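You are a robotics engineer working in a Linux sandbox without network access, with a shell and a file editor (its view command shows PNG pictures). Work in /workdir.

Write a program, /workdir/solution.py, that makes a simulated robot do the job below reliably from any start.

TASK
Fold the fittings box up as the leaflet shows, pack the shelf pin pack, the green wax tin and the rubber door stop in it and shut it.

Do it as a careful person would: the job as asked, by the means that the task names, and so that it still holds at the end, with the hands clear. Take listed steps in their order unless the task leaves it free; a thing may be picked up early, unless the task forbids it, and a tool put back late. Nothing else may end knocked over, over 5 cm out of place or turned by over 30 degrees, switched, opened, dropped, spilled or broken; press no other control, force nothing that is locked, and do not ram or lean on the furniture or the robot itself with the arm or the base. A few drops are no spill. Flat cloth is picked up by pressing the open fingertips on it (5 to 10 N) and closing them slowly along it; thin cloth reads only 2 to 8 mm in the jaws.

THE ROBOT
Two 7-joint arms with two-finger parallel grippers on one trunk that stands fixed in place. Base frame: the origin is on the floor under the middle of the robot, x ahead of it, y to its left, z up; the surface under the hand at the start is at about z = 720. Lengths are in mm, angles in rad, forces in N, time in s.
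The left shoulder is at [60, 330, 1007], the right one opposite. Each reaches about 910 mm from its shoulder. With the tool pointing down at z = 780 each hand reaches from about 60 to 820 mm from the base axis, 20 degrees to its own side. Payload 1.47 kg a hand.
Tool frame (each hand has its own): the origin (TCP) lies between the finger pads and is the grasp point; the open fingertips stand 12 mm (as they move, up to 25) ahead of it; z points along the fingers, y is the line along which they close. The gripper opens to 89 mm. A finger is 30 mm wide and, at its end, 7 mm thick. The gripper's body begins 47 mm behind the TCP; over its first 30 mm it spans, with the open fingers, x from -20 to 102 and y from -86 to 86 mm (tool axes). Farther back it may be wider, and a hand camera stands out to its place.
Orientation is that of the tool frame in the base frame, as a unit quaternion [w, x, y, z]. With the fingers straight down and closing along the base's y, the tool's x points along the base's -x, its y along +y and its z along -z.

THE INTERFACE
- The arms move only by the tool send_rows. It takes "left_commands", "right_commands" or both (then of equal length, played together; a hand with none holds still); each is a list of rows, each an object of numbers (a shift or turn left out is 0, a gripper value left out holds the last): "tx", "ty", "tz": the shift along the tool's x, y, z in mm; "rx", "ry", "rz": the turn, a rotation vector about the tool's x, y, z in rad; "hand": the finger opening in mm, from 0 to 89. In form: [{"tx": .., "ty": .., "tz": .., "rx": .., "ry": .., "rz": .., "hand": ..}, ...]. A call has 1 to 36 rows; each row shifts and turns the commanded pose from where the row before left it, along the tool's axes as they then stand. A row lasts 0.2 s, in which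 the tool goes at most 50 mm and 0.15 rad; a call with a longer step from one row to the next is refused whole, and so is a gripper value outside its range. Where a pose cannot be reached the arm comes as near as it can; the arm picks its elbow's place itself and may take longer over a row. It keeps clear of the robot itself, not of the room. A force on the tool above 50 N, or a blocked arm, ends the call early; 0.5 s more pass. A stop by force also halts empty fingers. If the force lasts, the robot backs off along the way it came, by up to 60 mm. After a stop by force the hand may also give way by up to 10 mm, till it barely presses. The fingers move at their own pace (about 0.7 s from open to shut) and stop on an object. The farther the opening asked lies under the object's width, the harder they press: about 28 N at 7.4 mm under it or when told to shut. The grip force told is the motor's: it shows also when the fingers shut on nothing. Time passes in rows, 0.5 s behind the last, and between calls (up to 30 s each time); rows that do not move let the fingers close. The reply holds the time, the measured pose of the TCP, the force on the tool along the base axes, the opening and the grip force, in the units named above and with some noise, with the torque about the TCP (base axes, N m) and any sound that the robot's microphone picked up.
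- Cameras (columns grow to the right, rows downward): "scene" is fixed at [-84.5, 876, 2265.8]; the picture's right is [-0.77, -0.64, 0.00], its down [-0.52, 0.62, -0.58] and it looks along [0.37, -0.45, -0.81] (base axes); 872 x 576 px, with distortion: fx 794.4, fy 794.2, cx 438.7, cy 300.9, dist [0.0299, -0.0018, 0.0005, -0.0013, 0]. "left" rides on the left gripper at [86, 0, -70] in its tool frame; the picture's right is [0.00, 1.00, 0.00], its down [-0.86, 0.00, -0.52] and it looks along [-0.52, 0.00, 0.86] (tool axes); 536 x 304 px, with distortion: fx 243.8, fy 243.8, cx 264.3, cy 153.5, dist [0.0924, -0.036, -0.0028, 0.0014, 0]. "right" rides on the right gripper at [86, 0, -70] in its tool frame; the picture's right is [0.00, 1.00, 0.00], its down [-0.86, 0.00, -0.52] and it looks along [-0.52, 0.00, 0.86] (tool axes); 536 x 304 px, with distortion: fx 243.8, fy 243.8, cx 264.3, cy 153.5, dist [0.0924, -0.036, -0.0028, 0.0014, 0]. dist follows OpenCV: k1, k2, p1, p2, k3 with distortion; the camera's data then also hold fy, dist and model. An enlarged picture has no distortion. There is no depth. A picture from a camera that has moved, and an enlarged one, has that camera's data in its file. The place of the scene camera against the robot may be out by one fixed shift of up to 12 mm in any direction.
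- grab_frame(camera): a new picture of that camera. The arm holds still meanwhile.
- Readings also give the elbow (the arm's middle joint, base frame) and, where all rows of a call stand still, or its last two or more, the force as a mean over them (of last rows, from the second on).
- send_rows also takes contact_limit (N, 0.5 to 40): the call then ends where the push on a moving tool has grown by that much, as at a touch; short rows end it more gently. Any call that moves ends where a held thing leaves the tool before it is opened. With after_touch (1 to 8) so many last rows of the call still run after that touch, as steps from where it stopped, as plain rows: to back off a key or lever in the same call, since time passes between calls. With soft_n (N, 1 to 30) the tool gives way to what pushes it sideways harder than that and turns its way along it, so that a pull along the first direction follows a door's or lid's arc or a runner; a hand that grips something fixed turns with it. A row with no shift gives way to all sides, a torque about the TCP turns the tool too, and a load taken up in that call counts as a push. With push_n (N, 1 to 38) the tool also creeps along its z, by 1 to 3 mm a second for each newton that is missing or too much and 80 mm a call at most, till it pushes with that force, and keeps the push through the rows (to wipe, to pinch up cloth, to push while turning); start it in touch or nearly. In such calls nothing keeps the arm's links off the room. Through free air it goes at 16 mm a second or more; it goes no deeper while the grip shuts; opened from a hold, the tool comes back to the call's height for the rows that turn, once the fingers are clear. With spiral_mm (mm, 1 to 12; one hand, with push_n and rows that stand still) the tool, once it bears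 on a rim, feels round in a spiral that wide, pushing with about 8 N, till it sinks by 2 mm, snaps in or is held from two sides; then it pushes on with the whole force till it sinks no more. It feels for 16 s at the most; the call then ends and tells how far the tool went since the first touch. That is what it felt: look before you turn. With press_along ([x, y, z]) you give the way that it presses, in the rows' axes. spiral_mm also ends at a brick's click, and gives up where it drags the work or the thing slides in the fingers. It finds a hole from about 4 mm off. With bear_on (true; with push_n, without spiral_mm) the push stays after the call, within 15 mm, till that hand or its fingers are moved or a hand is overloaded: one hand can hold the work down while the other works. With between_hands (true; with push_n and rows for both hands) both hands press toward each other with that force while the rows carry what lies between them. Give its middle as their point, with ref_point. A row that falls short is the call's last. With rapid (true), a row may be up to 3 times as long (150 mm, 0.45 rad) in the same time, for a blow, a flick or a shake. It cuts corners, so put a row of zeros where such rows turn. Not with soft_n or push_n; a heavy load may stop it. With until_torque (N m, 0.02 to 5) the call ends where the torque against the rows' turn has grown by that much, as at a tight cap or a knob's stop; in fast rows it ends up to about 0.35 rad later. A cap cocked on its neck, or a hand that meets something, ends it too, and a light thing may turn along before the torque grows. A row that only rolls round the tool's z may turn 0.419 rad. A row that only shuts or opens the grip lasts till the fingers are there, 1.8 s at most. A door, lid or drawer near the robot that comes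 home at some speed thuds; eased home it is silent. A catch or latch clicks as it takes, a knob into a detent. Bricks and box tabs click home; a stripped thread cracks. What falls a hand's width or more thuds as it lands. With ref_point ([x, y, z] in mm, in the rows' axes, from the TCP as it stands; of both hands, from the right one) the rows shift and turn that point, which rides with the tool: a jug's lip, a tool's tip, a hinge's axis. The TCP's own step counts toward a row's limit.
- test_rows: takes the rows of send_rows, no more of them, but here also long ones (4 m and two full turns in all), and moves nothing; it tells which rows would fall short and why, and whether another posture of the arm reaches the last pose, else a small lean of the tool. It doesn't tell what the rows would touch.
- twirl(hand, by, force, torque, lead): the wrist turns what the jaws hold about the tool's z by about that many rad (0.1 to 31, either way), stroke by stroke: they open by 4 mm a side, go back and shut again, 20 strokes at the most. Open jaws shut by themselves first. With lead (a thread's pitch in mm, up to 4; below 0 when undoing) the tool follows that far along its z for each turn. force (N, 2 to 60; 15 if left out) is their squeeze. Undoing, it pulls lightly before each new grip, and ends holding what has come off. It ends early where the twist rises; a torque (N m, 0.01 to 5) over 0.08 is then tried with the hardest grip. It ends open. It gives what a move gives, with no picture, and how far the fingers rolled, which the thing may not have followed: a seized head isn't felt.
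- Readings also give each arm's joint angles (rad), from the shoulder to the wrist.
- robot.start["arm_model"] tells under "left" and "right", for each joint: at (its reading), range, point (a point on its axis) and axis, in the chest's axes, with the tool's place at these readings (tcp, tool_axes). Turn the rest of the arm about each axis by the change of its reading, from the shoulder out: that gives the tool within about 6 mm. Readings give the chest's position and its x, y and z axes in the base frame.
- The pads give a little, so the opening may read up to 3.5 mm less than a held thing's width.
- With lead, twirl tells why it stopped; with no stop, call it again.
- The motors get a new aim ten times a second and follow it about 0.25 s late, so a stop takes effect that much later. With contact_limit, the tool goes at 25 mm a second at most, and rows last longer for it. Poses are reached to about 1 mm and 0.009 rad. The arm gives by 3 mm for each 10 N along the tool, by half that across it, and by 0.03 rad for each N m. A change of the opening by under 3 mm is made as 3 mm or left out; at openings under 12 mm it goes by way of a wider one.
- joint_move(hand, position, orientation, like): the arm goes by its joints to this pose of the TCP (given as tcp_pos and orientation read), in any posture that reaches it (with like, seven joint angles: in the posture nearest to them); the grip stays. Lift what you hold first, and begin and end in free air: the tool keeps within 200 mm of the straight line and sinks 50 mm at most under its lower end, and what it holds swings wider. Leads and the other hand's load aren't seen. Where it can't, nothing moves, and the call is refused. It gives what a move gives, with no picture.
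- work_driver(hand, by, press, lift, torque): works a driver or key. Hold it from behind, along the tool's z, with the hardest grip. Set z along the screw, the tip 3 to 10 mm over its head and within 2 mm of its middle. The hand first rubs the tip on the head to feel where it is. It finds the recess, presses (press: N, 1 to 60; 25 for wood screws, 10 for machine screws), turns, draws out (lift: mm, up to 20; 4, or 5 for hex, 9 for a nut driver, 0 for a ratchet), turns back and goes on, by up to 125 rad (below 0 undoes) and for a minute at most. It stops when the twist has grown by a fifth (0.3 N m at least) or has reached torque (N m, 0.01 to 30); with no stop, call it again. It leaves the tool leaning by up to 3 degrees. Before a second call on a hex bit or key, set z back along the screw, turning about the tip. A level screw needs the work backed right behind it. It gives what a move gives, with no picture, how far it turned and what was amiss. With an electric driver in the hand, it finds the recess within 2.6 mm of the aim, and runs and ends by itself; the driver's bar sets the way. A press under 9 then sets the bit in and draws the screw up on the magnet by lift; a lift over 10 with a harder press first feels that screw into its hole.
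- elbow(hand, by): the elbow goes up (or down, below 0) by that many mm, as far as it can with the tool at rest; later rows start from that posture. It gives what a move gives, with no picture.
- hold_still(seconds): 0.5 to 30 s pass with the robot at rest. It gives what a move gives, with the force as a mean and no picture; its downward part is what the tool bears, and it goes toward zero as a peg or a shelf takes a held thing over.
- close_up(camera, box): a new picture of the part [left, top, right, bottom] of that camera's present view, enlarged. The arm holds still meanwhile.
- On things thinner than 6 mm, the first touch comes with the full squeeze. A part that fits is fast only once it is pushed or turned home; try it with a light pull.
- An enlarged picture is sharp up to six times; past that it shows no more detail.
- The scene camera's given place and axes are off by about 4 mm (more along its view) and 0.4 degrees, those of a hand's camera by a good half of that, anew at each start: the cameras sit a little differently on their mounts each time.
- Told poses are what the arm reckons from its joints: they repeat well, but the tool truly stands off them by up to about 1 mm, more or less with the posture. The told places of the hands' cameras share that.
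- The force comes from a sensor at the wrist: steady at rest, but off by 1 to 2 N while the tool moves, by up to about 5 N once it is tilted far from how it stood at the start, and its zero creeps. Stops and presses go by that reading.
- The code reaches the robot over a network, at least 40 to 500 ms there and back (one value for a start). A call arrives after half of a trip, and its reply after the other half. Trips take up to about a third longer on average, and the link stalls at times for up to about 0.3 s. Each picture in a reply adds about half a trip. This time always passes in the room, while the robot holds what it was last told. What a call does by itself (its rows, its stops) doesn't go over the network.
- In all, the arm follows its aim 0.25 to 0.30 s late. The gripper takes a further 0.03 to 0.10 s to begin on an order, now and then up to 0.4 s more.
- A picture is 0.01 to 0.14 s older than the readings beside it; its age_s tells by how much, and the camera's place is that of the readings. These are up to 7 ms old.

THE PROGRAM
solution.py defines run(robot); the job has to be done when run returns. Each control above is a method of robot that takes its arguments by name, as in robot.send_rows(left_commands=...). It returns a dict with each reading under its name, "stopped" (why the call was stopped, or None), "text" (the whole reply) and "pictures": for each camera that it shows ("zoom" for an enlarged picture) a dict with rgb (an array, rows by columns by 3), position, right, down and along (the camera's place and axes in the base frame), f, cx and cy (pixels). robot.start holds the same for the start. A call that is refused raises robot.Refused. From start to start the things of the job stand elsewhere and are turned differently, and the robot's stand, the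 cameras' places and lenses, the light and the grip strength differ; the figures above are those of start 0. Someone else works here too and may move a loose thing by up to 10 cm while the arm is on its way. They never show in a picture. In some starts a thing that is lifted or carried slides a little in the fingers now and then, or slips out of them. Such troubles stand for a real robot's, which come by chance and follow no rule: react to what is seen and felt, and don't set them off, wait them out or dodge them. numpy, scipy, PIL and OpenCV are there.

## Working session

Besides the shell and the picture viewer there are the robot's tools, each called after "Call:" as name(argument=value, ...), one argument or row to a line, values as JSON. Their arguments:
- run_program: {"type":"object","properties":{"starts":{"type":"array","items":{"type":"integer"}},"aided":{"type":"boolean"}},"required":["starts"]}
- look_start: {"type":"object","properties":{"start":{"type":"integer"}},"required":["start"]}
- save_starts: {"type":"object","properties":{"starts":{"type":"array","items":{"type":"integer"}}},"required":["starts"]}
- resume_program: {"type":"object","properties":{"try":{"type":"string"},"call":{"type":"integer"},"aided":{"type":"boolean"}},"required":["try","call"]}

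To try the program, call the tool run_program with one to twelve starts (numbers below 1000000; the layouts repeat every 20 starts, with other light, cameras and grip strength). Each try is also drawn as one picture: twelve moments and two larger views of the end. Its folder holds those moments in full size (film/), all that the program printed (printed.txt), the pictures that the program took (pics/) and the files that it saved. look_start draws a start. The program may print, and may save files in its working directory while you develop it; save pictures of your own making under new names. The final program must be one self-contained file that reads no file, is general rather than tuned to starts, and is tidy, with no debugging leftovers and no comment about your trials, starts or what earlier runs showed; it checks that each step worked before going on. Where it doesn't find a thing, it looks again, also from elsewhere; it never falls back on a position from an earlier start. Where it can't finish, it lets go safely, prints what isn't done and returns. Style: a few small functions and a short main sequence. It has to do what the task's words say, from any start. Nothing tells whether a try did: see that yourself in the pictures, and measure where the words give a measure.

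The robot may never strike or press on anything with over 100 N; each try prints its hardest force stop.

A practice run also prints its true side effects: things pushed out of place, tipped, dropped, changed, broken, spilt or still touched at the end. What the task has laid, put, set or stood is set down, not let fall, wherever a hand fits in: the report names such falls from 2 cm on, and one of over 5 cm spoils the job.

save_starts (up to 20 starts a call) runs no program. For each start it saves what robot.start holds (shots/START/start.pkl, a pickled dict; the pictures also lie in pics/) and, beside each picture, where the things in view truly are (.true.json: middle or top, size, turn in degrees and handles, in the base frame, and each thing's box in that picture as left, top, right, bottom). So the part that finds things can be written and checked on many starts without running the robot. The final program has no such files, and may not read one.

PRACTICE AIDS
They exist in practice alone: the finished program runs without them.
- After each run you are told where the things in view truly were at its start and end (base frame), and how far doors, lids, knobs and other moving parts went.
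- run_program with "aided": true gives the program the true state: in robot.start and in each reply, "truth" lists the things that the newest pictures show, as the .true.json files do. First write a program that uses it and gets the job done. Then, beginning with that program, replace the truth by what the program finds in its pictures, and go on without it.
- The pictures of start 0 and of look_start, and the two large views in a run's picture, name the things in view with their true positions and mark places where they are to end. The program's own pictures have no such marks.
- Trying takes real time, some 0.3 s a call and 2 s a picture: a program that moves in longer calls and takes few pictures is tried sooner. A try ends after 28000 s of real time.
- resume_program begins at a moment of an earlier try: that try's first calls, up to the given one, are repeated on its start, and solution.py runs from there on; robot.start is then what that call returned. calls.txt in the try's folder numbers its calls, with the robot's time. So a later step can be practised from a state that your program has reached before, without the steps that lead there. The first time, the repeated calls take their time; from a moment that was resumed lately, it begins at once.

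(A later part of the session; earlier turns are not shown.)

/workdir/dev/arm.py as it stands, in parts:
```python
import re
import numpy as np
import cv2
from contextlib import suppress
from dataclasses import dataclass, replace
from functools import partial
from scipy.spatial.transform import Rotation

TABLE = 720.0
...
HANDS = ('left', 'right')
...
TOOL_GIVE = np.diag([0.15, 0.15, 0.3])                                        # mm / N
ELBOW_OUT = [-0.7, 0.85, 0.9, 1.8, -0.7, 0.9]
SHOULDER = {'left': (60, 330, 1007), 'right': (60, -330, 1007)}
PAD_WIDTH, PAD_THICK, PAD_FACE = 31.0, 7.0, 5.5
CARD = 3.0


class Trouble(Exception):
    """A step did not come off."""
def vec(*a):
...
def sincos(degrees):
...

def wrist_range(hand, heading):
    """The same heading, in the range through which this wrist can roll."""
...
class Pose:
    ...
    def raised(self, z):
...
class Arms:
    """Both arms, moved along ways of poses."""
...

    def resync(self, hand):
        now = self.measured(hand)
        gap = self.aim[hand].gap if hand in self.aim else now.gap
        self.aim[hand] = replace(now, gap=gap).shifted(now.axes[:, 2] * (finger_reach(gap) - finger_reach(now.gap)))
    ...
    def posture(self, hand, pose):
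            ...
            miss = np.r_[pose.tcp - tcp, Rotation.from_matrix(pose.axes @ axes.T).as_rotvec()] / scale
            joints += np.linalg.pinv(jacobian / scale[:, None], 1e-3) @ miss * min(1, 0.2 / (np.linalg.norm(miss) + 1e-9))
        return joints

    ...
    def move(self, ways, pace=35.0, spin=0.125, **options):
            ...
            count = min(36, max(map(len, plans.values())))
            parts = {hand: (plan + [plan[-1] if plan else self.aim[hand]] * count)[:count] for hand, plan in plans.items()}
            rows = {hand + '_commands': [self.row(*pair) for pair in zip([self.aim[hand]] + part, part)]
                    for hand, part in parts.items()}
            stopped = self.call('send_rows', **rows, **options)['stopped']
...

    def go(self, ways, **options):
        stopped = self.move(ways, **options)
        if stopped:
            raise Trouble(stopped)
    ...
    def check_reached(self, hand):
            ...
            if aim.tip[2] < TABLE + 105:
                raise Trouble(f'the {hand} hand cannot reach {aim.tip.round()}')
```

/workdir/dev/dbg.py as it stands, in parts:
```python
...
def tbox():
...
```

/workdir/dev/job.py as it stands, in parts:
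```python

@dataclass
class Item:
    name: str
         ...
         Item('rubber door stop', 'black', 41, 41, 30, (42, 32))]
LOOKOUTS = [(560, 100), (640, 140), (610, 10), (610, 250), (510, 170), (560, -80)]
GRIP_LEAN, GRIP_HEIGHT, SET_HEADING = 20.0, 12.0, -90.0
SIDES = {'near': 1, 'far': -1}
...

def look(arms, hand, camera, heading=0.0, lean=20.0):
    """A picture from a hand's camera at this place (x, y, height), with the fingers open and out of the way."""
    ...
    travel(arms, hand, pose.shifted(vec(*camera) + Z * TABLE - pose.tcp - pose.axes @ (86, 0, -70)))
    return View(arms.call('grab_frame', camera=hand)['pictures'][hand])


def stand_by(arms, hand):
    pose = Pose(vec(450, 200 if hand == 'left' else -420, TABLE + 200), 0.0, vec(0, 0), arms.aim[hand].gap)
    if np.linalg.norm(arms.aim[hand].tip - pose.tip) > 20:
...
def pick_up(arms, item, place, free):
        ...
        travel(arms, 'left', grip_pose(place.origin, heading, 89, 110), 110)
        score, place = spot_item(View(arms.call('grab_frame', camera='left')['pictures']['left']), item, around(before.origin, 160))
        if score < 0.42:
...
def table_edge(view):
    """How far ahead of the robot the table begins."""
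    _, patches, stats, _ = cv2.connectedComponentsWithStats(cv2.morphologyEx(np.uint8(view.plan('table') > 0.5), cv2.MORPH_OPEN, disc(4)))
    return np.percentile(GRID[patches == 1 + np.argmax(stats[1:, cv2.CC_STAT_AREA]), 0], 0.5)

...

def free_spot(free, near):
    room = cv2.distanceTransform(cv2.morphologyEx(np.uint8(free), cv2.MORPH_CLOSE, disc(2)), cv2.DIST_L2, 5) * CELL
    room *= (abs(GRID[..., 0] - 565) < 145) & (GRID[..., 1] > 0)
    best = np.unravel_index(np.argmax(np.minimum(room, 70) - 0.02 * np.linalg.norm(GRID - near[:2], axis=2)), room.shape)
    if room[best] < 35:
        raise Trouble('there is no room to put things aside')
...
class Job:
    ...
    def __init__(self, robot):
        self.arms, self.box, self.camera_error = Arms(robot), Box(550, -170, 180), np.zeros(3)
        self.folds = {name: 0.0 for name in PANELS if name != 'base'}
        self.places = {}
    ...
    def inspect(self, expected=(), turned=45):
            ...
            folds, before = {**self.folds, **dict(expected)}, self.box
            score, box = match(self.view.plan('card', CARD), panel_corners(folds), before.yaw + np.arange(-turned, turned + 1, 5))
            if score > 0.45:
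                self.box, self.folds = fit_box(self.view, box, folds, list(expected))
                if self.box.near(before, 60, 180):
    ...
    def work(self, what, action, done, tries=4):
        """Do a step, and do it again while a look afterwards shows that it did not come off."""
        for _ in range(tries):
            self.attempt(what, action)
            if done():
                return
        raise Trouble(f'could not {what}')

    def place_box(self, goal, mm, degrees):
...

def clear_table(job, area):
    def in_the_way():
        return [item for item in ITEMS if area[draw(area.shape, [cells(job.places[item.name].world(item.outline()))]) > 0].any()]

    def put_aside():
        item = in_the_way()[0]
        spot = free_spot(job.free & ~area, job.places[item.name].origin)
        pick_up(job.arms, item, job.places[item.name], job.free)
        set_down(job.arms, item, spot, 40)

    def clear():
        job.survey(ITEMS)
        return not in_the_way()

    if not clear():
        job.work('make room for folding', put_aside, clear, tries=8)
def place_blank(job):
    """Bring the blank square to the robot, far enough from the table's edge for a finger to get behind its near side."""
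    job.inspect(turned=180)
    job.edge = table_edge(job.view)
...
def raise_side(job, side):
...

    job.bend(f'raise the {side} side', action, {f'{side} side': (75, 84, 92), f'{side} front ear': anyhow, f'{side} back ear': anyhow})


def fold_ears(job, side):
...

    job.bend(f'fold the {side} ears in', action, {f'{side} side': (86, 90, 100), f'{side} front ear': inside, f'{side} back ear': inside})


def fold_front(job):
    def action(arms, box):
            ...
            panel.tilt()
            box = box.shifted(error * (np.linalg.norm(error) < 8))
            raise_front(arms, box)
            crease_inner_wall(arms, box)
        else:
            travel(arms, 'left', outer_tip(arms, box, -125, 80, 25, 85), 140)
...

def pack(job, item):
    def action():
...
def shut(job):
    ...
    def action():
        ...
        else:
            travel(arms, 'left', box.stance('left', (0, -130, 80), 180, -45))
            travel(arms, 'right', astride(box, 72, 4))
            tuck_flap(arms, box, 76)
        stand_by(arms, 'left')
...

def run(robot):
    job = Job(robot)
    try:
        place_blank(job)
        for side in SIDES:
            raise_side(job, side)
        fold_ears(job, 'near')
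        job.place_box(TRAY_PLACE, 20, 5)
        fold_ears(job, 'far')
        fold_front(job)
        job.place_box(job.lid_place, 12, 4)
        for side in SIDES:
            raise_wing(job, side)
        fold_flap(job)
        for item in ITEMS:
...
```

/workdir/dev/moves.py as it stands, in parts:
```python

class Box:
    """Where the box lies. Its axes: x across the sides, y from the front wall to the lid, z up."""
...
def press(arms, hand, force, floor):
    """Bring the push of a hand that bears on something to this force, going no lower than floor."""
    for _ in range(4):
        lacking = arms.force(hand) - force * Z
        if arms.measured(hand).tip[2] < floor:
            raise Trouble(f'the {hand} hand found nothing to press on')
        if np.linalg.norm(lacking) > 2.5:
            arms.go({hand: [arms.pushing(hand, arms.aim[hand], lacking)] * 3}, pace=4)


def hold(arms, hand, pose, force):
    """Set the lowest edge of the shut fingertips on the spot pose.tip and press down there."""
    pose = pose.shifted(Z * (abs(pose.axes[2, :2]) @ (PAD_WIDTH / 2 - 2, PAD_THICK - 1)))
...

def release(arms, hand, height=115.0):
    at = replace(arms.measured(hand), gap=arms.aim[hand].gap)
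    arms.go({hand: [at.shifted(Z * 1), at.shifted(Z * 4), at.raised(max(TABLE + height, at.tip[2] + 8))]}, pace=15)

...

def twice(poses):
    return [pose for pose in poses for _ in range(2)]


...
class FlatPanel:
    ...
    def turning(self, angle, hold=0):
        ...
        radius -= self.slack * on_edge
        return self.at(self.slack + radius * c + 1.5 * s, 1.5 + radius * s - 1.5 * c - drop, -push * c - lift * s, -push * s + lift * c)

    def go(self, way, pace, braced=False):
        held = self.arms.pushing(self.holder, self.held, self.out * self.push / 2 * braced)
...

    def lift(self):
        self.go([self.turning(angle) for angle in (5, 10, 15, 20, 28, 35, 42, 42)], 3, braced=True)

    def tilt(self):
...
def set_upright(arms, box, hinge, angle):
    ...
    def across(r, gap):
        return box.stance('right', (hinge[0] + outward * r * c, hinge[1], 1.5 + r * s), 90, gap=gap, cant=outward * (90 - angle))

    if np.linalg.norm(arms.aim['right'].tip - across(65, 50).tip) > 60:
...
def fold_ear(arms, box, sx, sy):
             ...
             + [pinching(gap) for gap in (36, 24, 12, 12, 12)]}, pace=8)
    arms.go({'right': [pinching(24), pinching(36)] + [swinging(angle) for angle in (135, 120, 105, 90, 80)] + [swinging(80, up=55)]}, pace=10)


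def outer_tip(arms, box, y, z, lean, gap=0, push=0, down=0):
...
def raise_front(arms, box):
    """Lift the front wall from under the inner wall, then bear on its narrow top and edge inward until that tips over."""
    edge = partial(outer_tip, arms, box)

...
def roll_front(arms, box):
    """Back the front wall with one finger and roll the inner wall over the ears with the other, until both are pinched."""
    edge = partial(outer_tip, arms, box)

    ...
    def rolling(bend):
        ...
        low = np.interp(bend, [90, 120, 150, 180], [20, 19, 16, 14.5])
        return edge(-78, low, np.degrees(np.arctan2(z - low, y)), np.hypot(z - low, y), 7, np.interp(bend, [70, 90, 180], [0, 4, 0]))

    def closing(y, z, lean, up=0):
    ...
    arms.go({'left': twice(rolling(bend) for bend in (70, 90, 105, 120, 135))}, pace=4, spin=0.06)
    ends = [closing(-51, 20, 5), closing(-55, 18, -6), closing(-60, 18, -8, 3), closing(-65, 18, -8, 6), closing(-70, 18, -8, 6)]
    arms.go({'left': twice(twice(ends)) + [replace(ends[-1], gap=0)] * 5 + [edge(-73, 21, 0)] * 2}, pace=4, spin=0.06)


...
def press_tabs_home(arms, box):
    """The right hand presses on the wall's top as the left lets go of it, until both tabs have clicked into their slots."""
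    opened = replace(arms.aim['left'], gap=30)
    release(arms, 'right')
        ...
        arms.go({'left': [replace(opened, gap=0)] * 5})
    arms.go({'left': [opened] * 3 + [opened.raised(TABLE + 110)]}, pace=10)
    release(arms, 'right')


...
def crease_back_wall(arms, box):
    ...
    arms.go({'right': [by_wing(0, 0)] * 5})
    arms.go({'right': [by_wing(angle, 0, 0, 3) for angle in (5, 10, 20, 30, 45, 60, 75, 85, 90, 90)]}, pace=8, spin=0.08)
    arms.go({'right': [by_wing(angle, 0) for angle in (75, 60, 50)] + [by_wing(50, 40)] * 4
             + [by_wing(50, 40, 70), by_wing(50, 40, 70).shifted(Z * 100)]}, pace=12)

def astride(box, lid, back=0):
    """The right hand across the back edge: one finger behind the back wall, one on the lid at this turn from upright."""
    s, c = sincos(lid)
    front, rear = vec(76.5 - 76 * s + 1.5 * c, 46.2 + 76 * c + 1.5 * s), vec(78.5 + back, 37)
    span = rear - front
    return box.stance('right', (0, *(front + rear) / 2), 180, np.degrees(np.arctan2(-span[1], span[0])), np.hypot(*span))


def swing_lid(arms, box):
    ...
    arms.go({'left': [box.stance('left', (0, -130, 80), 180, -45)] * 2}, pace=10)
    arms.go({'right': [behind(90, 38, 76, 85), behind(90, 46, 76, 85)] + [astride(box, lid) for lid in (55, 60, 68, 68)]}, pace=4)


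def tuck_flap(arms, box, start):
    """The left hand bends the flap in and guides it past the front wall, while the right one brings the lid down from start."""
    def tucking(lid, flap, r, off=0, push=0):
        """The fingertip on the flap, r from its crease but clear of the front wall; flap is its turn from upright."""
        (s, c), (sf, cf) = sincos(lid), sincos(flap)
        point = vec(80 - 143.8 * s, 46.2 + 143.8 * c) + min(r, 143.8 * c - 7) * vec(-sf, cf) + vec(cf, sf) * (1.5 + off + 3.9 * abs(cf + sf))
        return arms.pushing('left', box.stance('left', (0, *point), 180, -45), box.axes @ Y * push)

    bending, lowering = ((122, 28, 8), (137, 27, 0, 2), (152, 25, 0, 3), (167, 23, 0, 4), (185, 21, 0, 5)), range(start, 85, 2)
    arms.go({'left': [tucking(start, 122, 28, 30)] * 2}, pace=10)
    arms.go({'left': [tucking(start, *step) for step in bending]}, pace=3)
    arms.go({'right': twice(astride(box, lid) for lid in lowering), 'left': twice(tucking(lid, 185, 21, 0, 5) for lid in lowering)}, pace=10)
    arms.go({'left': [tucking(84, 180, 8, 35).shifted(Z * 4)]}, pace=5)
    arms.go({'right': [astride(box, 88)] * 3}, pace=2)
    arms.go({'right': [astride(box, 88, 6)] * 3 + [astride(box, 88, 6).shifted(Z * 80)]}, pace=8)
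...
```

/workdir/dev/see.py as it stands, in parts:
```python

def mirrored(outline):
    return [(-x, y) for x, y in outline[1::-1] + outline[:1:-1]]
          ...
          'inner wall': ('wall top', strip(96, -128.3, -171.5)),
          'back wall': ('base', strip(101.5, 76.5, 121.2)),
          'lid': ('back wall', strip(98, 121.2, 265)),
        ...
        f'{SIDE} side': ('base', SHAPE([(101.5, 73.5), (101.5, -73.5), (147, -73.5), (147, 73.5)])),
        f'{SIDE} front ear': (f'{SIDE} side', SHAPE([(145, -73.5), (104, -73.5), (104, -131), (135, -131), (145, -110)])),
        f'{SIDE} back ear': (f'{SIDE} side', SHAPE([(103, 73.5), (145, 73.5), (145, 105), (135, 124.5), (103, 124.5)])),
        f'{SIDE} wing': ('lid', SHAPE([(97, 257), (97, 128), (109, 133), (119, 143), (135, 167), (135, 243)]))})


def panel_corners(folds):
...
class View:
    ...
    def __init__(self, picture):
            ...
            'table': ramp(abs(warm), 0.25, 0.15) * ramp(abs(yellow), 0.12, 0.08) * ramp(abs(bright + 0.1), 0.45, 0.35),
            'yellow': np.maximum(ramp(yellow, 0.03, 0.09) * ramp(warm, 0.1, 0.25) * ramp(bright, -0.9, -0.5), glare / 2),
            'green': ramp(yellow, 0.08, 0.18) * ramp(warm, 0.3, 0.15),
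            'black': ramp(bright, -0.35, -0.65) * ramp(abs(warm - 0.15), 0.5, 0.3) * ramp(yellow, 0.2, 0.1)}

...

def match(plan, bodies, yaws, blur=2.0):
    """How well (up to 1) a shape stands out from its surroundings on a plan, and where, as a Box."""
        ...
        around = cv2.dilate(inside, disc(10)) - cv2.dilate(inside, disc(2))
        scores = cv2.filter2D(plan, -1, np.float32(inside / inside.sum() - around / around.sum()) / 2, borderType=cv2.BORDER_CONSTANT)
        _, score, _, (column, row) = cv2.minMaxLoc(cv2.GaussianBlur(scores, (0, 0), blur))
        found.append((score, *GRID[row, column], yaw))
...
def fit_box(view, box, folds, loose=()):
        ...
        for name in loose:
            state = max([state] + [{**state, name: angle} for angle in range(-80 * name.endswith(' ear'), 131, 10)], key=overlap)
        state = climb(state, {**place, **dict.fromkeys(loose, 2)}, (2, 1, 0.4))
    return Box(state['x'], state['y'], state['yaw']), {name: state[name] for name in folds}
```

```bash
cd /workdir && for f in arm moves see job; do cp dev/$f.py dev/${f}_087.py; done; awk 'length>120 {n++} END {print n}' dev/arm.py dev/moves.py dev/see.py dev/job.py; cat dev/off.py; cat dev/t11.py; grep -h "   fit" runs/08[0-7]*/log.txt | awk '{print $2}' | sort | uniq -c | head -14
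```

```text
30
"""offline helpers"""
import sys,glob,json,re,time; sys.path.insert(0,'dev')
src=''.join(open(f'dev/{f}.py').read() for f in ('arm','moves','see'))
exec(src)
from vis import load
from sheet import sheet
np.set_printoptions(precision=1,suppress=True,linewidth=200)
NM={'near':'right','far':'left'}
def tname(n):
    n=n.replace('near','right').replace('far','left').replace('wing','lid wing').replace('flap','lid flap'); return 'fittings box '+n
def shots(d):
    ps=sorted(p for p in glob.glob(d+'/pics/*.png') if '/000_' not in p); ts=sorted(glob.glob(d+'/truth_*.json'))
    return [(p,json.load(open(t))) for p,t in zip(ps,ts)]
def tfolds(T): return {n:T.get(tname(n),{}).get('now',0) for n in PANELS if n!='base'}
def overlay(c,v,box,folds):
    im=cv2.undistort(c['rgb'],np.array([[c['f'],0,c['cx']],[0,c['fy'],c['cy']],[0,0,1]]),np.array(c['dist']),None,None)
    im=cv2.resize(im,None,fx=2,fy=2,interpolation=cv2.INTER_CUBIC)
    for k in panel_corners(folds):
        cv2.polylines(im,[cv2.convexHull(np.int32((v.pixels(box.world(k))+0.5)*16))],True,(255,0,0),1,cv2.LINE_AA,4)
    return im
from off import *
from multiprocessing import Pool
cv2.setNumThreads(1)
old={}; exec(''.join(open(f'dev/{f}.py').read() for f in ('arm','moves','see_082')),old)
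def cases(d):
    ps=sorted(p for p in glob.glob(d+'/pics/*.png') if '/000_' not in p); ts=sorted(glob.glob(d+'/truth_*.json'))
    pic={int(t[-8:-5]):(p,t) for p,t in zip(ps,ts)}; n=None; out=[]
    for l in open(d+'/log.txt'):
        if 'grab_frame' in l: n=int(l[1:l.index(']')]); head=l
        m=re.findall(r'(\w+):(-?\d+)/(-?\d+)',l)
        if l.startswith('   fit') and m and 'back_wall' not in l: out.append((*pic[n],[k.replace('_',' ') for k,_,_ in m],'raise_side' in head))
    return out
def one(a):
    p,t,loose,rs=a; T=json.load(open(t)); v=View(load(p)); tf=tfolds(T); tb=T['fittings box']
    f0=dict(tf)
    for n in loose: f0[n]={'side':84 if rs else 90,'ear':-45 if rs else 90,'wall':90,'wing':93,'flap':60}[n.split()[-1]]
    if 'front wall' in loose: f0.update({'wall top':90,'inner wall':90})
    s,b=match(v.plan('card',CARD),panel_corners(f0),round(tb['yaw'])+2+np.arange(-15,16,5))
    r=[]
    for fit in (old['fit_box'],fit_box):
        box,f=fit(v,b,f0,loose); r.append((box.origin[:2]-tb['centre'][:2],wrap(box.yaw-tb['yaw']),{n:f[n]-tf[n] for n in loose}))
    return p,loose,r
if __name__=='__main__':
    cs=sum((cases(d) for d in sorted(glob.glob('runs/07[47]*')+glob.glob('runs/08[02]*')+sys.argv[1:])),[])
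    R=Pool(4).map(one,cs)
    for k in (0,1):
        E={}
        for p,loose,r in R:
            for n,e in r[k][2].items(): E.setdefault(n.split()[-1],[]).append(e)
        print(['old','new'][k],{n:np.percentile(e,[0,5,50,95,100]).round().tolist() for n,e in E.items()})
    for p,loose,r in R:
        if np.abs(r[0][0]-r[1][0]).max()>1.5 or max(abs(e) for k in (0,1) for e in r[k][2].values())>14:
            print(p[5:],*[f"| {q[0]} {q[1]:.1f} {[round(e) for e in q[2].values()]}" for q in r],loose[0])
      8 0.49
      4 0.50
      1 0.52
      1 0.53
      2 0.54
      8 0.55
      4 0.57
      2 0.59
      4 0.60
      3 0.61
      5 0.62
     15 0.63
      9 0.64
      8 0.65
```

```bash
cd /workdir && cat > dev/t12.py <<'EOF'
from off import *
from multiprocessing import Pool
cv2.setNumThreads(1)
def cases(d):
    ps=sorted(p for p in glob.glob(d+'/pics/*.png') if '/000_' not in p); ts=sorted(glob.glob(d+'/truth_*.json'))
    pic={int(t[-8:-5]):(p,t) for p,t in zip(ps,ts)}; out=[]
    for l in open(d+'/log.txt'):
        if 'grab_frame' in l: n=int(l[1:l.index(']')])
        if l.startswith('   fit'): out.append((*pic[n],l.strip()))
    return [out[0],out[len(out)//2],out[-3],out[-2]]
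def one(a):
    p,t,l=a; T=json.load(open(t)); v=View(load(p)); tf=tfolds(T); tb=T['fittings box']
    if 'flap' in l and 'back_wall' in l: tf.update(dict.fromkeys(('back wall','lid','flap'),90))
    b=Box(*tb['centre'][:2],tb['yaw']); plan=v.plan('card',CARD)
    s,_=match(plan,panel_corners(tf),round(tb['yaw'])+np.arange(-45,46,5))
    m=cv2.dilate(draw(plan.shape,[cells(b.world(c)) for c in panel_corners(tf)]),disc(20))
    plan[m>0]=-1
    f,fb=match(plan,panel_corners(tf),round(tb['yaw'])+np.arange(-45,46,5))
    return p,s,f,fb.origin,l[:40]
if __name__=='__main__':
    cs=sum((cases(d) for d in sorted(glob.glob('runs/087*')+glob.glob('runs/082*'))),[])
    for r in Pool(4).map(one,cs): print(r[0][5:],f'{r[1]:.2f} {r[2]:.2f}',r[3],r[4])
EOF
python3 dev/t12.py | sort -k3 -n -r | head -24
```

```text
082_start24/pics/554_right.png 0.48 0.66 [586. 170. 720.] fit 0.49 err [-1.  -1.2] 0.1 back_wall:8
087_start55/pics/618_right.png 0.54 0.32 [ 362. -454.  720.] fit 0.54 err [-0.4 -1.4] -0.7 back_wall:
087_start55/pics/570_right.png 0.63 0.28 [ 318. -276.  720.] fit 0.63 err [ 0.  -1.4] 0.5
082_start35/pics/494_right.png 0.67 0.28 [ 326. -254.  720.] fit 0.63 err [-7. 47.] 2.9 flap:34/0
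082_start35/pics/467_right.png 0.67 0.28 [ 326. -254.  720.] fit 0.64 err [-7.  47.4] 2.9 flap:32/0
087_start37/pics/521_right.png 0.57 0.27 [ 320. -462.  720.] fit 0.57 err [-2.4 -3. ] -0.1 back_wall:
082_start30/pics/638_right.png 0.60 0.27 [ 328. -446.  720.] fit 0.60 err [0.6 1. ] -0.3 back_wall:88
087_start36/pics/524_right.png 0.49 0.26 [ 322. -456.  720.] fit 0.49 err [-2. -3.] 0.5 back_wall:89/
082_start24/pics/565_right.png 0.50 0.26 [ 322. -454.  720.] fit 0.50 err [-1.6 -2.6] -0.0 back_wall:
087_start44/pics/538_right.png 0.56 0.25 [ 318. -454.  720.] fit 0.55 err [-3.  0.] -0.1 back_wall:85
087_start34/pics/543_right.png 0.65 0.25 [ 318. -458.  720.] fit 0.65 err [-2.2  0.8] -0.2 back_wall:
087_start33/pics/564_right.png 0.50 0.25 [ 318. -460.  720.] fit 0.49 err [-1.  -3.6] -0.3 back_wall:
082_start23/pics/598_right.png 0.55 0.25 [ 320. -454.  720.] fit 0.55 err [-1.4 -0.2] -0.1 back_wall:
082_start21/pics/629_right.png 0.59 0.24 [ 324. -448.  720.] fit 0.59 err [-3.  -2.2] -0.9 back_wall:
082_start20/pics/560_right.png 0.62 0.24 [ 332. -438.  720.] fit 0.63 err [-0.6  0.6] 0.5 back_wall:8
087_start28/pics/564_right.png 0.63 0.23 [ 330. -438.  720.] fit 0.62 err [-1.6 -0.8] -0.6 back_wall:
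082_start30/pics/593_right.png 0.64 0.23 [ 300. -254.  720.] fit 0.65 err [1.4 1.6] 0.3
087_start37/pics/472_right.png 0.65 0.22 [ 300. -260.  720.] fit 0.65 err [-2.6  1. ] 0.1
087_start36/pics/476_right.png 0.60 0.22 [ 300. -252.  720.] fit 0.60 err [-2.   1.4] 0.1
087_start34/pics/495_right.png 0.69 0.22 [ 300. -256.  720.] fit 0.69 err [-2.   1.4] -0.1
082_start24/pics/398_right.png 0.65 0.22 [ 300. -256.  720.] fit 0.66 err [-2.   0.4] -0.0 flap:53/54
082_start23/pics/550_right.png 0.64 0.22 [ 300. -258.  720.] fit 0.64 err [-1.   1.6] 0.3
082_start20/pics/007_right.png 0.71 0.22 [ 428. -554.  720.] fit 0.70 err [-2.  -0.2] -0.1
087_start44/pics/489_right.png 0.63 0.21 [ 300. -258.  720.] fit 0.63 err [-3.4  0. ] 0.4
```

```bash
cd /workdir && cat > dev/t13.py <<'EOF'
from off import *
from t12 import cases
p,t,l=cases('runs/082_start24')[2]
print(p,t,l)
T=json.load(open(t)); c=load(p); v=View(c); tf=tfolds(T); print(tf, T['fittings box'])
plan=v.plan('card',CARD)
a=np.uint8((plan.T[::-1,::-1]+1)*127); a=cv2.cvtColor(a,cv2.COLOR_GRAY2RGB)
im=c['rgb']; h=max(a.shape[0],im.shape[0]); o=np.zeros((h,a.shape[1]+im.shape[1],3),np.uint8); o[:a.shape[0],:a.shape[1]]=a; o[:im.shape[0],a.shape[1]:]=im
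cv2.imwrite('view/z.png',o[...,::-1])
EOF
python3 dev/t13.py
```

```text
runs/082_start24/pics/554_right.png runs/082_start24/truth_494.json fit 0.49 err [-1.  -1.2] 0.1 back_wall:84/86 lid:81/80
{'front wall': 89.3, 'wall top': 93.4, 'inner wall': 85.7, 'back wall': 85.7, 'lid': 80.2, 'flap': 87.9, 'near side': 90.6, 'near front ear': 89.6, 'near back ear': 89.3, 'near wing': 89.3, 'far side': 90.9, 'far front ear': 89.6, 'far back ear': 89.3, 'far wing': 93.9} {'name': 'fittings box', 'centre': [544.0, -19.0, 721.0], 'size': [203.0, 153.0, 3.0], 'yaw': -180.0, 'tilt': 0, 'foot_top_z': [720.0, 723.0]}
```

View /workdir/view/z.png

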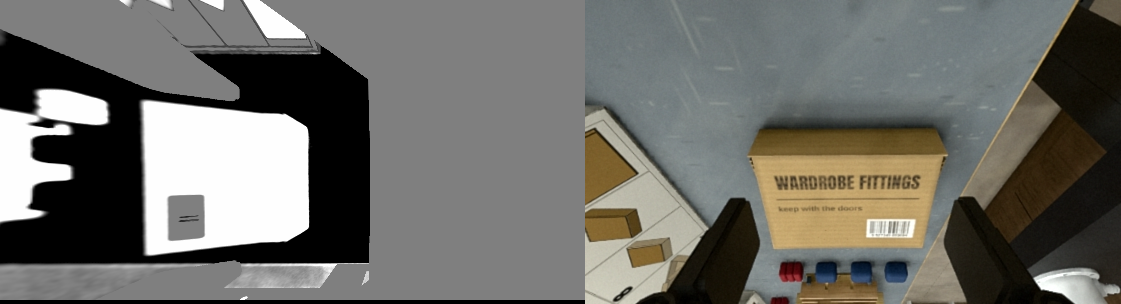

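```bash
cd /workdir && grep -h -o "STOP .*" runs/*/log.txt | sed 's/[0-9]\+/N/g' | cut -c1-100 | sort | uniq -c | sort -rn | head -20; grep -h "^Trying" runs/08*/log.txt | sed 's/[0-9]\+/N/g' | cut -c1-150 | sort | uniq -c | sort -rn; awk 'length>120 {print FILENAME": "FNR": "length}' dev/arm.py dev/moves.py dev/see.py dev/job.py | tr '\n' ' '
```

```text
    103 STOP stopped in row N (left hand): the force on the tool changed by as much as was asked; the comman
     34 STOP stopped in row N (left hand): the held thing left the tool; the commanded pose is now the measu
     32 STOP stopped in row N (right hand): the held thing left the tool; the commanded pose is now the meas
     31 STOP stopped in row N (right hand): the force on the tool passed its limit at N N (the readings are 
     16 STOP stopped in row N (right hand): the force on the tool changed by as much as was asked; the comma
      4 STOP stopped in row N (left hand): the force on the tool passed its limit at N N (the readings are f
      2 STOP stopped in row N (left hand): the arm was blocked (hand on something outside); the commanded po
      4 Trying to roll the front wall: the inner wall did not roll over
      4 Trying to fold the flap: the finger missed the card's edge
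      2 Trying to pack the shelf pin pack: stopped in row N (left hand): the held thing left the tool; the commanded pose is now the measured one
      1 Trying to slide the box into reach: stopped in row N (left hand): the force on the tool changed by as much as was asked; the commanded pose now lies o
      1 Trying to roll the front wall: stopped in row N (left hand): the force on the tool passed its limit at N N (the readings are from after the stop); the
      1 Trying to pack the shelf pin pack: the fingers missed the shelf pin pack
      1 Trying to pack the shelf pin pack: stopped in row N (left hand): the force on the tool changed by as much as was asked; the commanded pose now lies on
      1 Trying to pack the green wax tin: stopped in row N (left hand): the held thing left the tool; the commanded pose is now the measured one
      1 Trying to make room for folding: the fingers missed the rubber door stop
      1 Trying to fold the far ears in: the right hand cannot reach [N. -N. N.]
dev/arm.py: 149: 122 dev/arm.py: 183: 123 dev/moves.py: 112: 136 dev/moves.py: 173: 129 dev/moves.py: 209: 142 dev/moves.py: 220: 122 dev/moves.py: 247: 123 dev/moves.py: 258: 133 dev/moves.py: 269: 129 dev/moves.py: 286: 124 dev/moves.py: 321: 121 dev/moves.py: 327: 121 dev/moves.py: 331: 121 dev/moves.py: 354: 130 dev/moves.py: 358: 128 dev/moves.py: 362: 141 dev/moves.py: 365: 127 dev/moves.py: 368: 141 dev/see.py: 23: 122 dev/see.py: 84: 121 dev/see.py: 109: 134 dev/see.py: 142: 129 dev/job.py: 84: 132 dev/job.py: 114: 138 dev/job.py: 129: 121 dev/job.py: 152: 130 dev/job.py: 228: 129 dev/job.py: 245: 121 dev/job.py: 266: 135 dev/job.py: 280: 138 
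```

```bash
cd /workdir && cat > dev/edit1.py <<'EOF'
def sub(path, pairs):
    s = open(path).read()
    for a, b in pairs:
        assert s.count(a) == 1, (path, s.count(a), a)
        s = s.replace(a, b)
    open(path, 'w').write(s)

sub('dev/arm.py', [
('import re\nimport numpy as np\nimport cv2\nfrom contextlib import suppress\nfrom dataclasses import dataclass, replace\nfrom functools import partial\nfrom scipy',
 '''"""Fold the fittings box as its leaflet shows, pack the three items in it and shut it.

One hand holds the card down while the other bends a crease. After each step a hand camera looks at the box and a
model of the blank is fitted to the picture, which tells where the box now lies and whether the step came off.
Lengths are in mm, angles in degrees and forces in N. Read from the bottom up: run(), the job's steps, seeing,
the hands' moves, the arms.
"""
import re
from contextlib import suppress
from dataclasses import dataclass, replace
from functools import partial

import cv2
import numpy as np
from scipy'''),
('ELBOW_OUT = [-0.7, 0.85, 0.9, 1.8, -0.7, 0.9]\n', 'ELBOW_OUT = [-0.7, 0.85, 0.9, 1.8, -0.7, 0.9]                                 # rad\n'),
('CARD = 3.0\n', 'CARD = 3.0                                                                    # its thickness\n'),
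('def wrist_range(hand, heading):', '# ---- The arms ----\n\ndef wrist_range(hand, heading):'),
('''            joints += np.linalg.pinv(jacobian / scale[:, None], 1e-3) @ miss * min(1, 0.2 / (np.linalg.norm(miss) + 1e-9))
''', '''            miss *= min(1, 0.2 / (np.linalg.norm(miss) + 1e-9))
            joints += np.linalg.pinv(jacobian / scale[:, None], 1e-3) @ miss
'''),
('''            parts = {hand: (plan + [plan[-1] if plan else self.aim[hand]] * count)[:count] for hand, plan in plans.items()}
''', '''            parts = {hand: (plan + [plan[-1] if plan else self.aim[hand]] * count)[:count]
                     for hand, plan in plans.items()}
'''),
('''    def go(self, ways, **options):
''', '''    def go(self, ways, **options):
        """A move that nothing should stop."""
'''),
('''    def resync(self, hand):
''', '''    def resync(self, hand):
        """Take the pose where the hand stands as its aim."""
'''),
("{aim.tip.round()}')\n\n", "{aim.tip.round()}')\n"),
])

sub('dev/moves.py', [
('class Box:', "# ---- The hands' moves ----\n\nclass Box:"),
('''        return self.at(self.slack + radius * c + 1.5 * s, 1.5 + radius * s - 1.5 * c - drop, -push * c - lift * s, -push * s + lift * c)
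''', '''        return self.at(self.slack + radius * c + 1.5 * s, 1.5 + radius * s - 1.5 * c - drop,
                       -push * c - lift * s, -push * s + lift * c)
'''),
('''        return box.stance('right', (hinge[0] + outward * r * c, hinge[1], 1.5 + r * s), 90, gap=gap, cant=outward * (90 - angle))
''', '''        point = hinge[0] + outward * r * c, hinge[1], 1.5 + r * s
        return box.stance('right', point, 90, gap=gap, cant=outward * (90 - angle))
'''),
('''    arms.go({'right': [pinching(24), pinching(36)] + [swinging(angle) for angle in (135, 120, 105, 90, 80)] + [swinging(80, up=55)]}, pace=10)
''', '''    arms.go({'right': [pinching(24), pinching(36)] + [swinging(angle) for angle in (135, 120, 105, 90, 80)]
             + [swinging(80, up=55)]}, pace=10)
'''),
('''    """Lift the front wall from under the inner wall, then bear on its narrow top and edge inward until that tips over."""
''', '''    """Lift the front wall from below, then bear on its narrow top and edge inward until that tips over."""
'''),
('''    """Back the front wall with one finger and roll the inner wall over the ears with the other, until both are pinched."""
''', '''    """Back the front wall with one finger and roll the inner wall over the ears with the other, into a pinch."""
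'''),
('''        return edge(-78, low, np.degrees(np.arctan2(z - low, y)), np.hypot(z - low, y), 7, np.interp(bend, [70, 90, 180], [0, 4, 0]))
''', '''        down = np.interp(bend, [70, 90, 180], [0, 4, 0])
        return edge(-78, low, np.degrees(np.arctan2(z - low, y)), np.hypot(z - low, y), 7, down)
'''),
('''    ends = [closing(-51, 20, 5), closing(-55, 18, -6), closing(-60, 18, -8, 3), closing(-65, 18, -8, 6), closing(-70, 18, -8, 6)]
''', '''    ends = [closing(-51, 20, 5), closing(-55, 18, -6), closing(-60, 18, -8, 3), closing(-65, 18, -8, 6),
            closing(-70, 18, -8, 6)]
'''),
('''    """The right hand presses on the wall's top as the left lets go of it, until both tabs have clicked into their slots."""
''', '''    """The right hand presses on the wall's top as the left lets go, until both tabs have clicked into their slots."""
'''),
('''    arms.go({'right': [by_wing(angle, 0, 0, 3) for angle in (5, 10, 20, 30, 45, 60, 75, 85, 90, 90)]}, pace=8, spin=0.08)
''', '''    arms.go({'right': [by_wing(angle, 0, 0, 3) for angle in (5, 10, 20, 30, 45, 60, 75, 85, 90, 90)]},
            pace=8, spin=0.08)
'''),
('''    """The right hand across the back edge: one finger behind the back wall, one on the lid at this turn from upright."""
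''', '''    """The right hand across the back edge: a finger behind the back wall, one on the lid at this turn from upright."""
'''),
('''    return box.stance('right', (0, *(front + rear) / 2), 180, np.degrees(np.arctan2(-span[1], span[0])), np.hypot(*span))
''', '''    lean = np.degrees(np.arctan2(-span[1], span[0]))
    return box.stance('right', (0, *(front + rear) / 2), 180, lean, np.hypot(*span))
'''),
('''    arms.go({'right': [behind(90, 38, 76, 85), behind(90, 46, 76, 85)] + [astride(box, lid) for lid in (55, 60, 68, 68)]}, pace=4)
''', '''    arms.go({'right': [behind(90, lid, 76, 85) for lid in (38, 46)] + [astride(box, lid) for lid in (55, 60, 68, 68)]},
            pace=4)
'''),
('''    """The left hand bends the flap in and guides it past the front wall, while the right one brings the lid down from start."""
''', '''    """The left hand bends the flap in and guides it past the front wall, as the right lowers the lid from start."""
'''),
('''        point = vec(80 - 143.8 * s, 46.2 + 143.8 * c) + min(r, 143.8 * c - 7) * vec(-sf, cf) + vec(cf, sf) * (1.5 + off + 3.9 * abs(cf + sf))
''', '''        crease = vec(80 - 143.8 * s, 46.2 + 143.8 * c)
        point = crease + min(r, 143.8 * c - 7) * vec(-sf, cf) + vec(cf, sf) * (1.5 + off + 3.9 * abs(cf + sf))
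'''),
('''    bending, lowering = ((122, 28, 8), (137, 27, 0, 2), (152, 25, 0, 3), (167, 23, 0, 4), (185, 21, 0, 5)), range(start, 85, 2)
''', '''    bending = (122, 28, 8), (137, 27, 0, 2), (152, 25, 0, 3), (167, 23, 0, 4), (185, 21, 0, 5)
    lowering = range(start, 85, 2)
'''),
('''    arms.go({'right': twice(astride(box, lid) for lid in lowering), 'left': twice(tucking(lid, 185, 21, 0, 5) for lid in lowering)}, pace=10)
''', '''    arms.go({'right': twice(astride(box, lid) for lid in lowering),
             'left': twice(tucking(lid, 185, 21, 0, 5) for lid in lowering)}, pace=10)
'''),
('''def release(arms, hand, height=115.0):
''', '''def release(arms, hand, height=115.0):
    """Ease off whatever the hand bears on, and lift it."""
'''),
('''def twice(poses):
''', '''def twice(poses):
    """Each pose for two rows, so that the arm, which lags, does not cut the corners."""
'''),
('''    def lift(self):
''', '''    def lift(self):
        """Push on the caught edge while rising, so that friction takes it along."""
'''),
])

sub('dev/see.py', [
('def mirrored(outline):', '# ---- Seeing ----\n\ndef mirrored(outline):'),
('''        f'{SIDE} front ear': (f'{SIDE} side', SHAPE([(145, -73.5), (104, -73.5), (104, -131), (135, -131), (145, -110)])),
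        f'{SIDE} back ear': (f'{SIDE} side', SHAPE([(103, 73.5), (145, 73.5), (145, 105), (135, 124.5), (103, 124.5)])),
''', '''        f'{SIDE} front ear': (f'{SIDE} side',
                              SHAPE([(145, -73.5), (104, -73.5), (104, -131), (135, -131), (145, -110)])),
        f'{SIDE} back ear': (f'{SIDE} side',
                             SHAPE([(103, 73.5), (145, 73.5), (145, 105), (135, 124.5), (103, 124.5)])),
'''),
('''            'yellow': np.maximum(ramp(yellow, 0.03, 0.09) * ramp(warm, 0.1, 0.25) * ramp(bright, -0.9, -0.5), glare / 2),
''', '''            'yellow': np.maximum(ramp(yellow, 0.03, 0.09) * ramp(warm, 0.1, 0.25) * ramp(bright, -0.9, -0.5),
                                 glare / 2),
'''),
('''        scores = cv2.filter2D(plan, -1, np.float32(inside / inside.sum() - around / around.sum()) / 2, borderType=cv2.BORDER_CONSTANT)
''', '''        kernel = np.float32(inside / inside.sum() - around / around.sum()) / 2
        scores = cv2.filter2D(plan, -1, kernel, borderType=cv2.BORDER_CONSTANT)
'''),
('''            state = max([state] + [{**state, name: angle} for angle in range(-80 * name.endswith(' ear'), 131, 10)], key=overlap)
''', '''            angles = range(-80 if name.endswith(' ear') else 0, 131, 10)
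            state = max([state] + [{**state, name: angle} for angle in angles], key=overlap)
'''),
('def match(plan, bodies, yaws, blur=2.0):', 'def match(plan, bodies, yaws):'),
('(0, 0), blur))', '(0, 0), 2))'),
])

sub('dev/job.py', [
('@dataclass\nclass Item:', "# ---- The job's steps ----\n\n@dataclass\nclass Item:"),
('LOOKOUTS = [(560, 100), (640, 140), (610, 10), (610, 250), (510, 170), (560, -80)]\n',
 'LOOKOUTS = [(560, 100), (640, 140), (610, 10), (610, 250), (510, 170), (560, -80)]    # for the left camera\n'),
('''def look(arms, hand, camera, heading=0.0, lean=20.0):''', '''def picture(arms, hand):
    return View(arms.call('grab_frame', camera=hand)['pictures'][hand])


def look(arms, hand, camera, heading=0.0, lean=20.0):'''),
('''    return View(arms.call('grab_frame', camera=hand)['pictures'][hand])


def stand_by(arms, hand):
''', '''    return picture(arms, hand)


def stand_by(arms, hand):
    """Move a hand out of the other one's way."""
'''),
('''spot_item(View(arms.call('grab_frame', camera='left')['pictures']['left']), item''', '''spot_item(picture(arms, 'left'), item'''),
('''    _, patches, stats, _ = cv2.connectedComponentsWithStats(cv2.morphologyEx(np.uint8(view.plan('table') > 0.5), cv2.MORPH_OPEN, disc(4)))
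''', '''    bare = cv2.morphologyEx(np.uint8(view.plan('table') > 0.5), cv2.MORPH_OPEN, disc(4))
    _, patches, stats, _ = cv2.connectedComponentsWithStats(bare)
'''),
('''def free_spot(free, near):
''', '''def free_spot(free, near):
    """A roomy spot on the free table within the left hand's reach, not far from near."""
'''),
('''    best = np.unravel_index(np.argmax(np.minimum(room, 70) - 0.02 * np.linalg.norm(GRID - near[:2], axis=2)), room.shape)
''', '''    merit = np.minimum(room, 70) - 0.02 * np.linalg.norm(GRID - near[:2], axis=2)
    best = np.unravel_index(np.argmax(merit), room.shape)
'''),
('''        self.arms, self.box, self.camera_error = Arms(robot), Box(550, -170, 180), np.zeros(3)
''', '''        self.arms, self.camera_error = Arms(robot), np.zeros(3)
        self.box = TRAY_PLACE    # until the box has been seen, this only aims the first look
'''),
('''            score, box = match(self.view.plan('card', CARD), panel_corners(folds), before.yaw + np.arange(-turned, turned + 1, 5))
            if score > 0.45:
''', '''            yaws = before.yaw + np.arange(-turned, turned + 1, 5)
            score, box = match(self.view.plan('card', CARD), panel_corners(folds), yaws)
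            if score > 0.4:
'''),
('''        """Do a step, and do it again while a look afterwards shows that it did not come off."""
        for _ in range(tries):
            self.attempt(what, action)
            if done():
                return
        raise Trouble(f'could not {what}')
''', '''        """Do a step, and do it again while it breaks off or a look afterwards shows that it did not come off."""
        for _ in range(tries):
            completed, came_off = self.attempt(what, action), done()
            if completed and came_off:
                return
        if not came_off:
            raise Trouble(f'could not {what}')
'''),
('''        for _ in range(4):
            self.place_box(self.goal, 28, 9)
            completed = self.attempt(what, lambda: action(self.arms, self.box))
            self.inspect({name: goal[1] for name, goal in goals.items()})
            reached = all(least <= self.folds[name] <= most for name, (least, _, most) in goals.items())
            if completed and reached:
                break
        if not reached:
            raise Trouble(f'could not {what}')
''', '''        def in_place():
            self.place_box(self.goal, 28, 9)
            action(self.arms, self.box)

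        def reached():
            self.inspect({name: expected for name, (_, expected, _) in goals.items()})
            return all(least <= self.folds[name] <= most for name, (least, _, most) in goals.items())

        self.work(what, in_place, reached)
'''),
('''def clear_table(job, area):
    def in_the_way():
        return [item for item in ITEMS if area[draw(area.shape, [cells(job.places[item.name].world(item.outline()))]) > 0].any()]

    def put_aside():
        item = in_the_way()[0]
        spot = free_spot(job.free & ~area, job.places[item.name].origin)
        pick_up(job.arms, item, job.places[item.name], job.free)
        set_down(job.arms, item, spot, 40)

    def clear():
        job.survey(ITEMS)
        return not in_the_way()
''', '''def clear_table(job, area):
    """Put aside the items that lie in this area."""
    def in_the_way(item):
        return area[draw(area.shape, [cells(job.places[item.name].world(item.outline()))]) > 0].any()

    def put_aside():
        if item := next(filter(in_the_way, ITEMS), None):
            spot = free_spot(job.free & ~area, job.places[item.name].origin)
            pick_up(job.arms, item, job.places[item.name], job.free)
            set_down(job.arms, item, spot, 40)

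    def clear():
        job.survey(ITEMS)
        return not any(map(in_the_way, ITEMS))
'''),
('''    """Bring the blank square to the robot, far enough from the table's edge for a finger to get behind its near side."""
''', '''    """Bring the blank square to the robot, with room for a finger between its near side and the table's edge."""
'''),
('''    job.bend(f'raise the {side} side', action, {f'{side} side': (75, 84, 92), f'{side} front ear': anyhow, f'{side} back ear': anyhow})
''', '''    job.bend(f'raise the {side} side', action,
             {f'{side} side': (75, 84, 92), f'{side} front ear': anyhow, f'{side} back ear': anyhow})
'''),
('''    job.bend(f'fold the {side} ears in', action, {f'{side} side': (86, 90, 100), f'{side} front ear': inside, f'{side} back ear': inside})
''', '''    job.bend(f'fold the {side} ears in', action,
             {f'{side} side': (86, 90, 100), f'{side} front ear': inside, f'{side} back ear': inside})
'''),
('''            box = box.shifted(error * (np.linalg.norm(error) < 8))
            raise_front(arms, box)
''', '''            box = box.shifted(error * (np.linalg.norm(error) < 8))
        if job.folds['front wall'] < 30 or job.folds['wall top'] + job.folds['inner wall'] < 60:
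            raise_front(arms, box)
'''),
('''        else:
            travel(arms, 'left', box.stance('left', (0, -130, 80), 180, -45))
''', '''        elif lid_angle() <= 175:
            travel(arms, 'left', box.stance('left', (0, -130, 80), 180, -45))
'''),
])
s = open('dev/job.py').read()
s = s[:s.index('def run(robot):')]
fold = '''def fold(job):
    """The leaflet's steps up to the open tray, with the lid's wings and flap bent up."""
    place_blank(job)
    for side in SIDES:
        raise_side(job, side)
    fold_ears(job, 'near')
    job.place_box(TRAY_PLACE, 20, 5)
    fold_ears(job, 'far')
    fold_front(job)
    job.place_box(job.lid_place, 12, 4)
    for side in SIDES:
        raise_wing(job, side)
    fold_flap(job)


'''
s = s.replace('def pack(job, item):', fold + 'def pack(job, item):')
s += '''def run(robot):
    job = Job(robot)
    steps = {'fold the box': fold,
             **{f'pack the {item.name}': partial(pack, item=item) for item in ITEMS},
             'shut the box': shut}
    for count, step in enumerate(steps.values()):
        try:
            step(job)
        except Trouble as trouble:
            let_go(job.arms)
            print(f"Stopped: {trouble}. Not done: {', '.join(list(steps)[count:])}.")
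            return
    print('The box is folded, packed and shut.')
'''
open('dev/job.py', 'w').write(s)
EOF
python3 dev/edit1.py && sed -n '/^def raise_front/,/^def crease_inner/p' dev/moves.py && sed -n '/^def fold_front/,/^def raise_wing/p' dev/job.py
```

```text
Traceback (most recent call last):
  File "/workdir/dev/edit1.py", line 8, in <module>
    sub('dev/arm.py', [
    ~~~^^^^^^^^^^^^^^^^
  File "/workdir/dev/edit1.py", line 4, in sub
    assert s.count(a) == 1, (path, s.count(a), a)
           ^^^^^^^^^^^^^^^
AssertionError: ('dev/arm.py', 0, "{aim.tip.round()}')\n\n")
```

```bash
cd /workdir && python3 - <<'EOF'
s = open('dev/edit1.py').read()
s = s.replace('''("{aim.tip.round()}')\\n\\n", "{aim.tip.round()}')\\n"),\n''', '')
s = s.replace("""            raise_front(arms, box)
'''),
""", """            raise_front(arms, box)
'''),
('''        else:
            travel(arms, 'left', outer_tip(arms, box, -125, 80, 25, 85), 140)
''', ''),
""")
s = s.replace("""('''def twice(poses):""", """('''    arms.go({'left': [edge(-183, 6, 33)]}, pace=15)
''', '''    travel(arms, 'left', edge(-190, 20, 33))
    arms.go({'left': [edge(-183, 6, 33)]}, pace=15)
'''),
('''edge(-90, 80, 0), edge(-125, 80, 25, 85)]}, pace=8)''', '''edge(-90, 80, 0)]}, pace=8)'''),
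('''    arms.go({'left': [edge(-130, 40, 45, 85),''', '''    travel(arms, 'left', edge(-125, 80, 25, 85), 140)
    arms.go({'left': [edge(-130, 40, 45, 85),'''),
('''def twice(poses):""")
open('dev/edit1.py', 'w').write(s)
EOF
python3 dev/edit1.py && python3 - <<'EOF'
for f in ('moves','see','job'):
    s=open(f'dev/{f}.py').read(); open(f'dev/{f}.py','w').write('\n\n'+s.lstrip('\n'))
EOF
awk 'length>120 {print FILENAME": "FNR": "length}' dev/arm.py dev/moves.py dev/see.py dev/job.py; sed -n '/^def fold_front/,/^def raise_wing/p' dev/job.py; sed -n '/^def shut/,$p' dev/job.py; ./mk.sh see job; python3 -m pyflakes solution.py 2>&1 | head
```

```text
def fold_front(job):
    def action(arms, box):
        hold(arms, 'right', box.stance('right', (0, 45, CARD), 180, 25), 30)
        if job.folds['front wall'] < 30:
            panel = FlatPanel(arms, 'left', box, (0, -121.5), (0, -1), 49.5)
            error = panel.catch()
            if error is None:
                raise Trouble("the finger missed the inner wall's edge")
            panel.tilt()
            box = box.shifted(error * (np.linalg.norm(error) < 8))
        if job.folds['front wall'] < 30 or job.folds['wall top'] + job.folds['inner wall'] < 60:
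            raise_front(arms, box)
            crease_inner_wall(arms, box)
        arms.clicks = 0
        roll_front(arms, box)
        pinch_front(arms, box)
        press_tabs_home(arms, box)

    hidden = (-180, 90, 180)
    job.bend('roll the front wall', action, {'front wall': (80, 90, 105), 'wall top': hidden, 'inner wall': hidden})
    job.folds.update({name: 90 for name in job.folds if re.search('side|ear$|front|top|inner', name)})


def raise_wing(job, side):
def shut(job):
    def lid_angle():
        return job.folds['back wall'] + job.folds['lid']

    def action():
        arms, box = job.arms, job.box
        if lid_angle() < 160:
            hold(arms, 'left', box.stance('left', (-40, -70.5, 48), 180, -30), 28)
            if job.folds['back wall'] < 15:
                crease_back_wall(arms, box)
            swing_lid(arms, box)
            tuck_flap(arms, box, 68)
        elif lid_angle() <= 175:
            travel(arms, 'left', box.stance('left', (0, -130, 80), 180, -45))
            travel(arms, 'right', astride(box, 72, 4))
            tuck_flap(arms, box, 76)
        stand_by(arms, 'left')
        press_lid(arms, box)

    def done():
        job.arms.call('hold_still', seconds=5)
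        job.inspect(dict.fromkeys(('back wall', 'lid', 'flap'), 90))
        if lid_angle() > 150:
            view = look(job.arms, 'right', (*job.box.world((0, 260, 0))[:2], 220), job.box.yaw + 90, -15)
            job.folds = fit_box(view, job.box, job.folds, ('back wall', 'lid'))[1]
            stand_by(job.arms, 'right')
        return lid_angle() > 175

    job.work('shut the lid', action, done)


def run(robot):
    job = Job(robot)
    steps = {'fold the box': fold,
             **{f'pack the {item.name}': partial(pack, item=item) for item in ITEMS},
             'shut the box': shut}
    for count, step in enumerate(steps.values()):
        try:
            step(job)
        except Trouble as trouble:
            let_go(job.arms)
            print(f"Stopped: {trouble}. Not done: {', '.join(list(steps)[count:])}.")
            return
    print('The box is folded, packed and shut.')
python3.13: No module named pyflakes
```

```bash
cd /workdir && python3 - <<'EOF'
s=open('dev/moves.py').read()
a="""    arms.go({'left': [opened] * 3 + [opened.raised(TABLE + 110)]}, pace=10)
    release(arms, 'right')
"""
assert s.count(a)==1
s=s.replace(a,a+"""    if arms.clicks < 2:
        raise Trouble('the tabs were not heard to click home')
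""")
open('dev/moves.py','w').write(s)
EOF
cat > dev/e.py <<'EOF'

def resumed(robot, call, up):
    job = Job(robot); BASE[0] = call
    resume_sync(job.arms)
    job.box = job.goal = tbox()
    job.folds.update({n: 90 for n in job.folds if re.search(up, n)})
    return job

def run(robot):
    job = resumed(robot, 206, 'side|ear$')
    arms = job.arms
    for h in HANDS: arms.aim[h] = replace(arms.aim[h], gap=0)
    edge = partial(outer_tip, arms, job.box)
    def rising(angle):
        s, c = sincos(angle)
        return edge(-81.5 - 60 * c, 60 * s - 3, 33, 0, 4)
    arms.go({'left': [edge(-183, 6, 33)]}, pace=15)
    arms.go({'left': [edge(-155, 6, 33)] + [rising(angle) for angle in range(12, 91, 13)]}, pace=5)
    arms.go({'left': twice([edge(-75, 60, 20, 0, 3), edge(-75, 59, 0, 0, 3)])}, pace=3, spin=0.06)
    let_go(arms)
    job.inspect({'front wall': 90, 'wall top': 90, 'inner wall': 90})
    fold_front(job)
    print('again')
    hold(arms, 'right', job.box.stance('right', (0, 45, CARD), 180, 25), 30)
    arms.clicks = 0
    def again():
        roll_front(arms, job.box); pinch_front(arms, job.box); press_tabs_home(arms, job.box)
    job.attempt('again', again)
    job.inspect({'front wall': 90, 'wall top': 90, 'inner wall': 90})
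EOF
./mk.sh see job e
```

```text
(no output)
```

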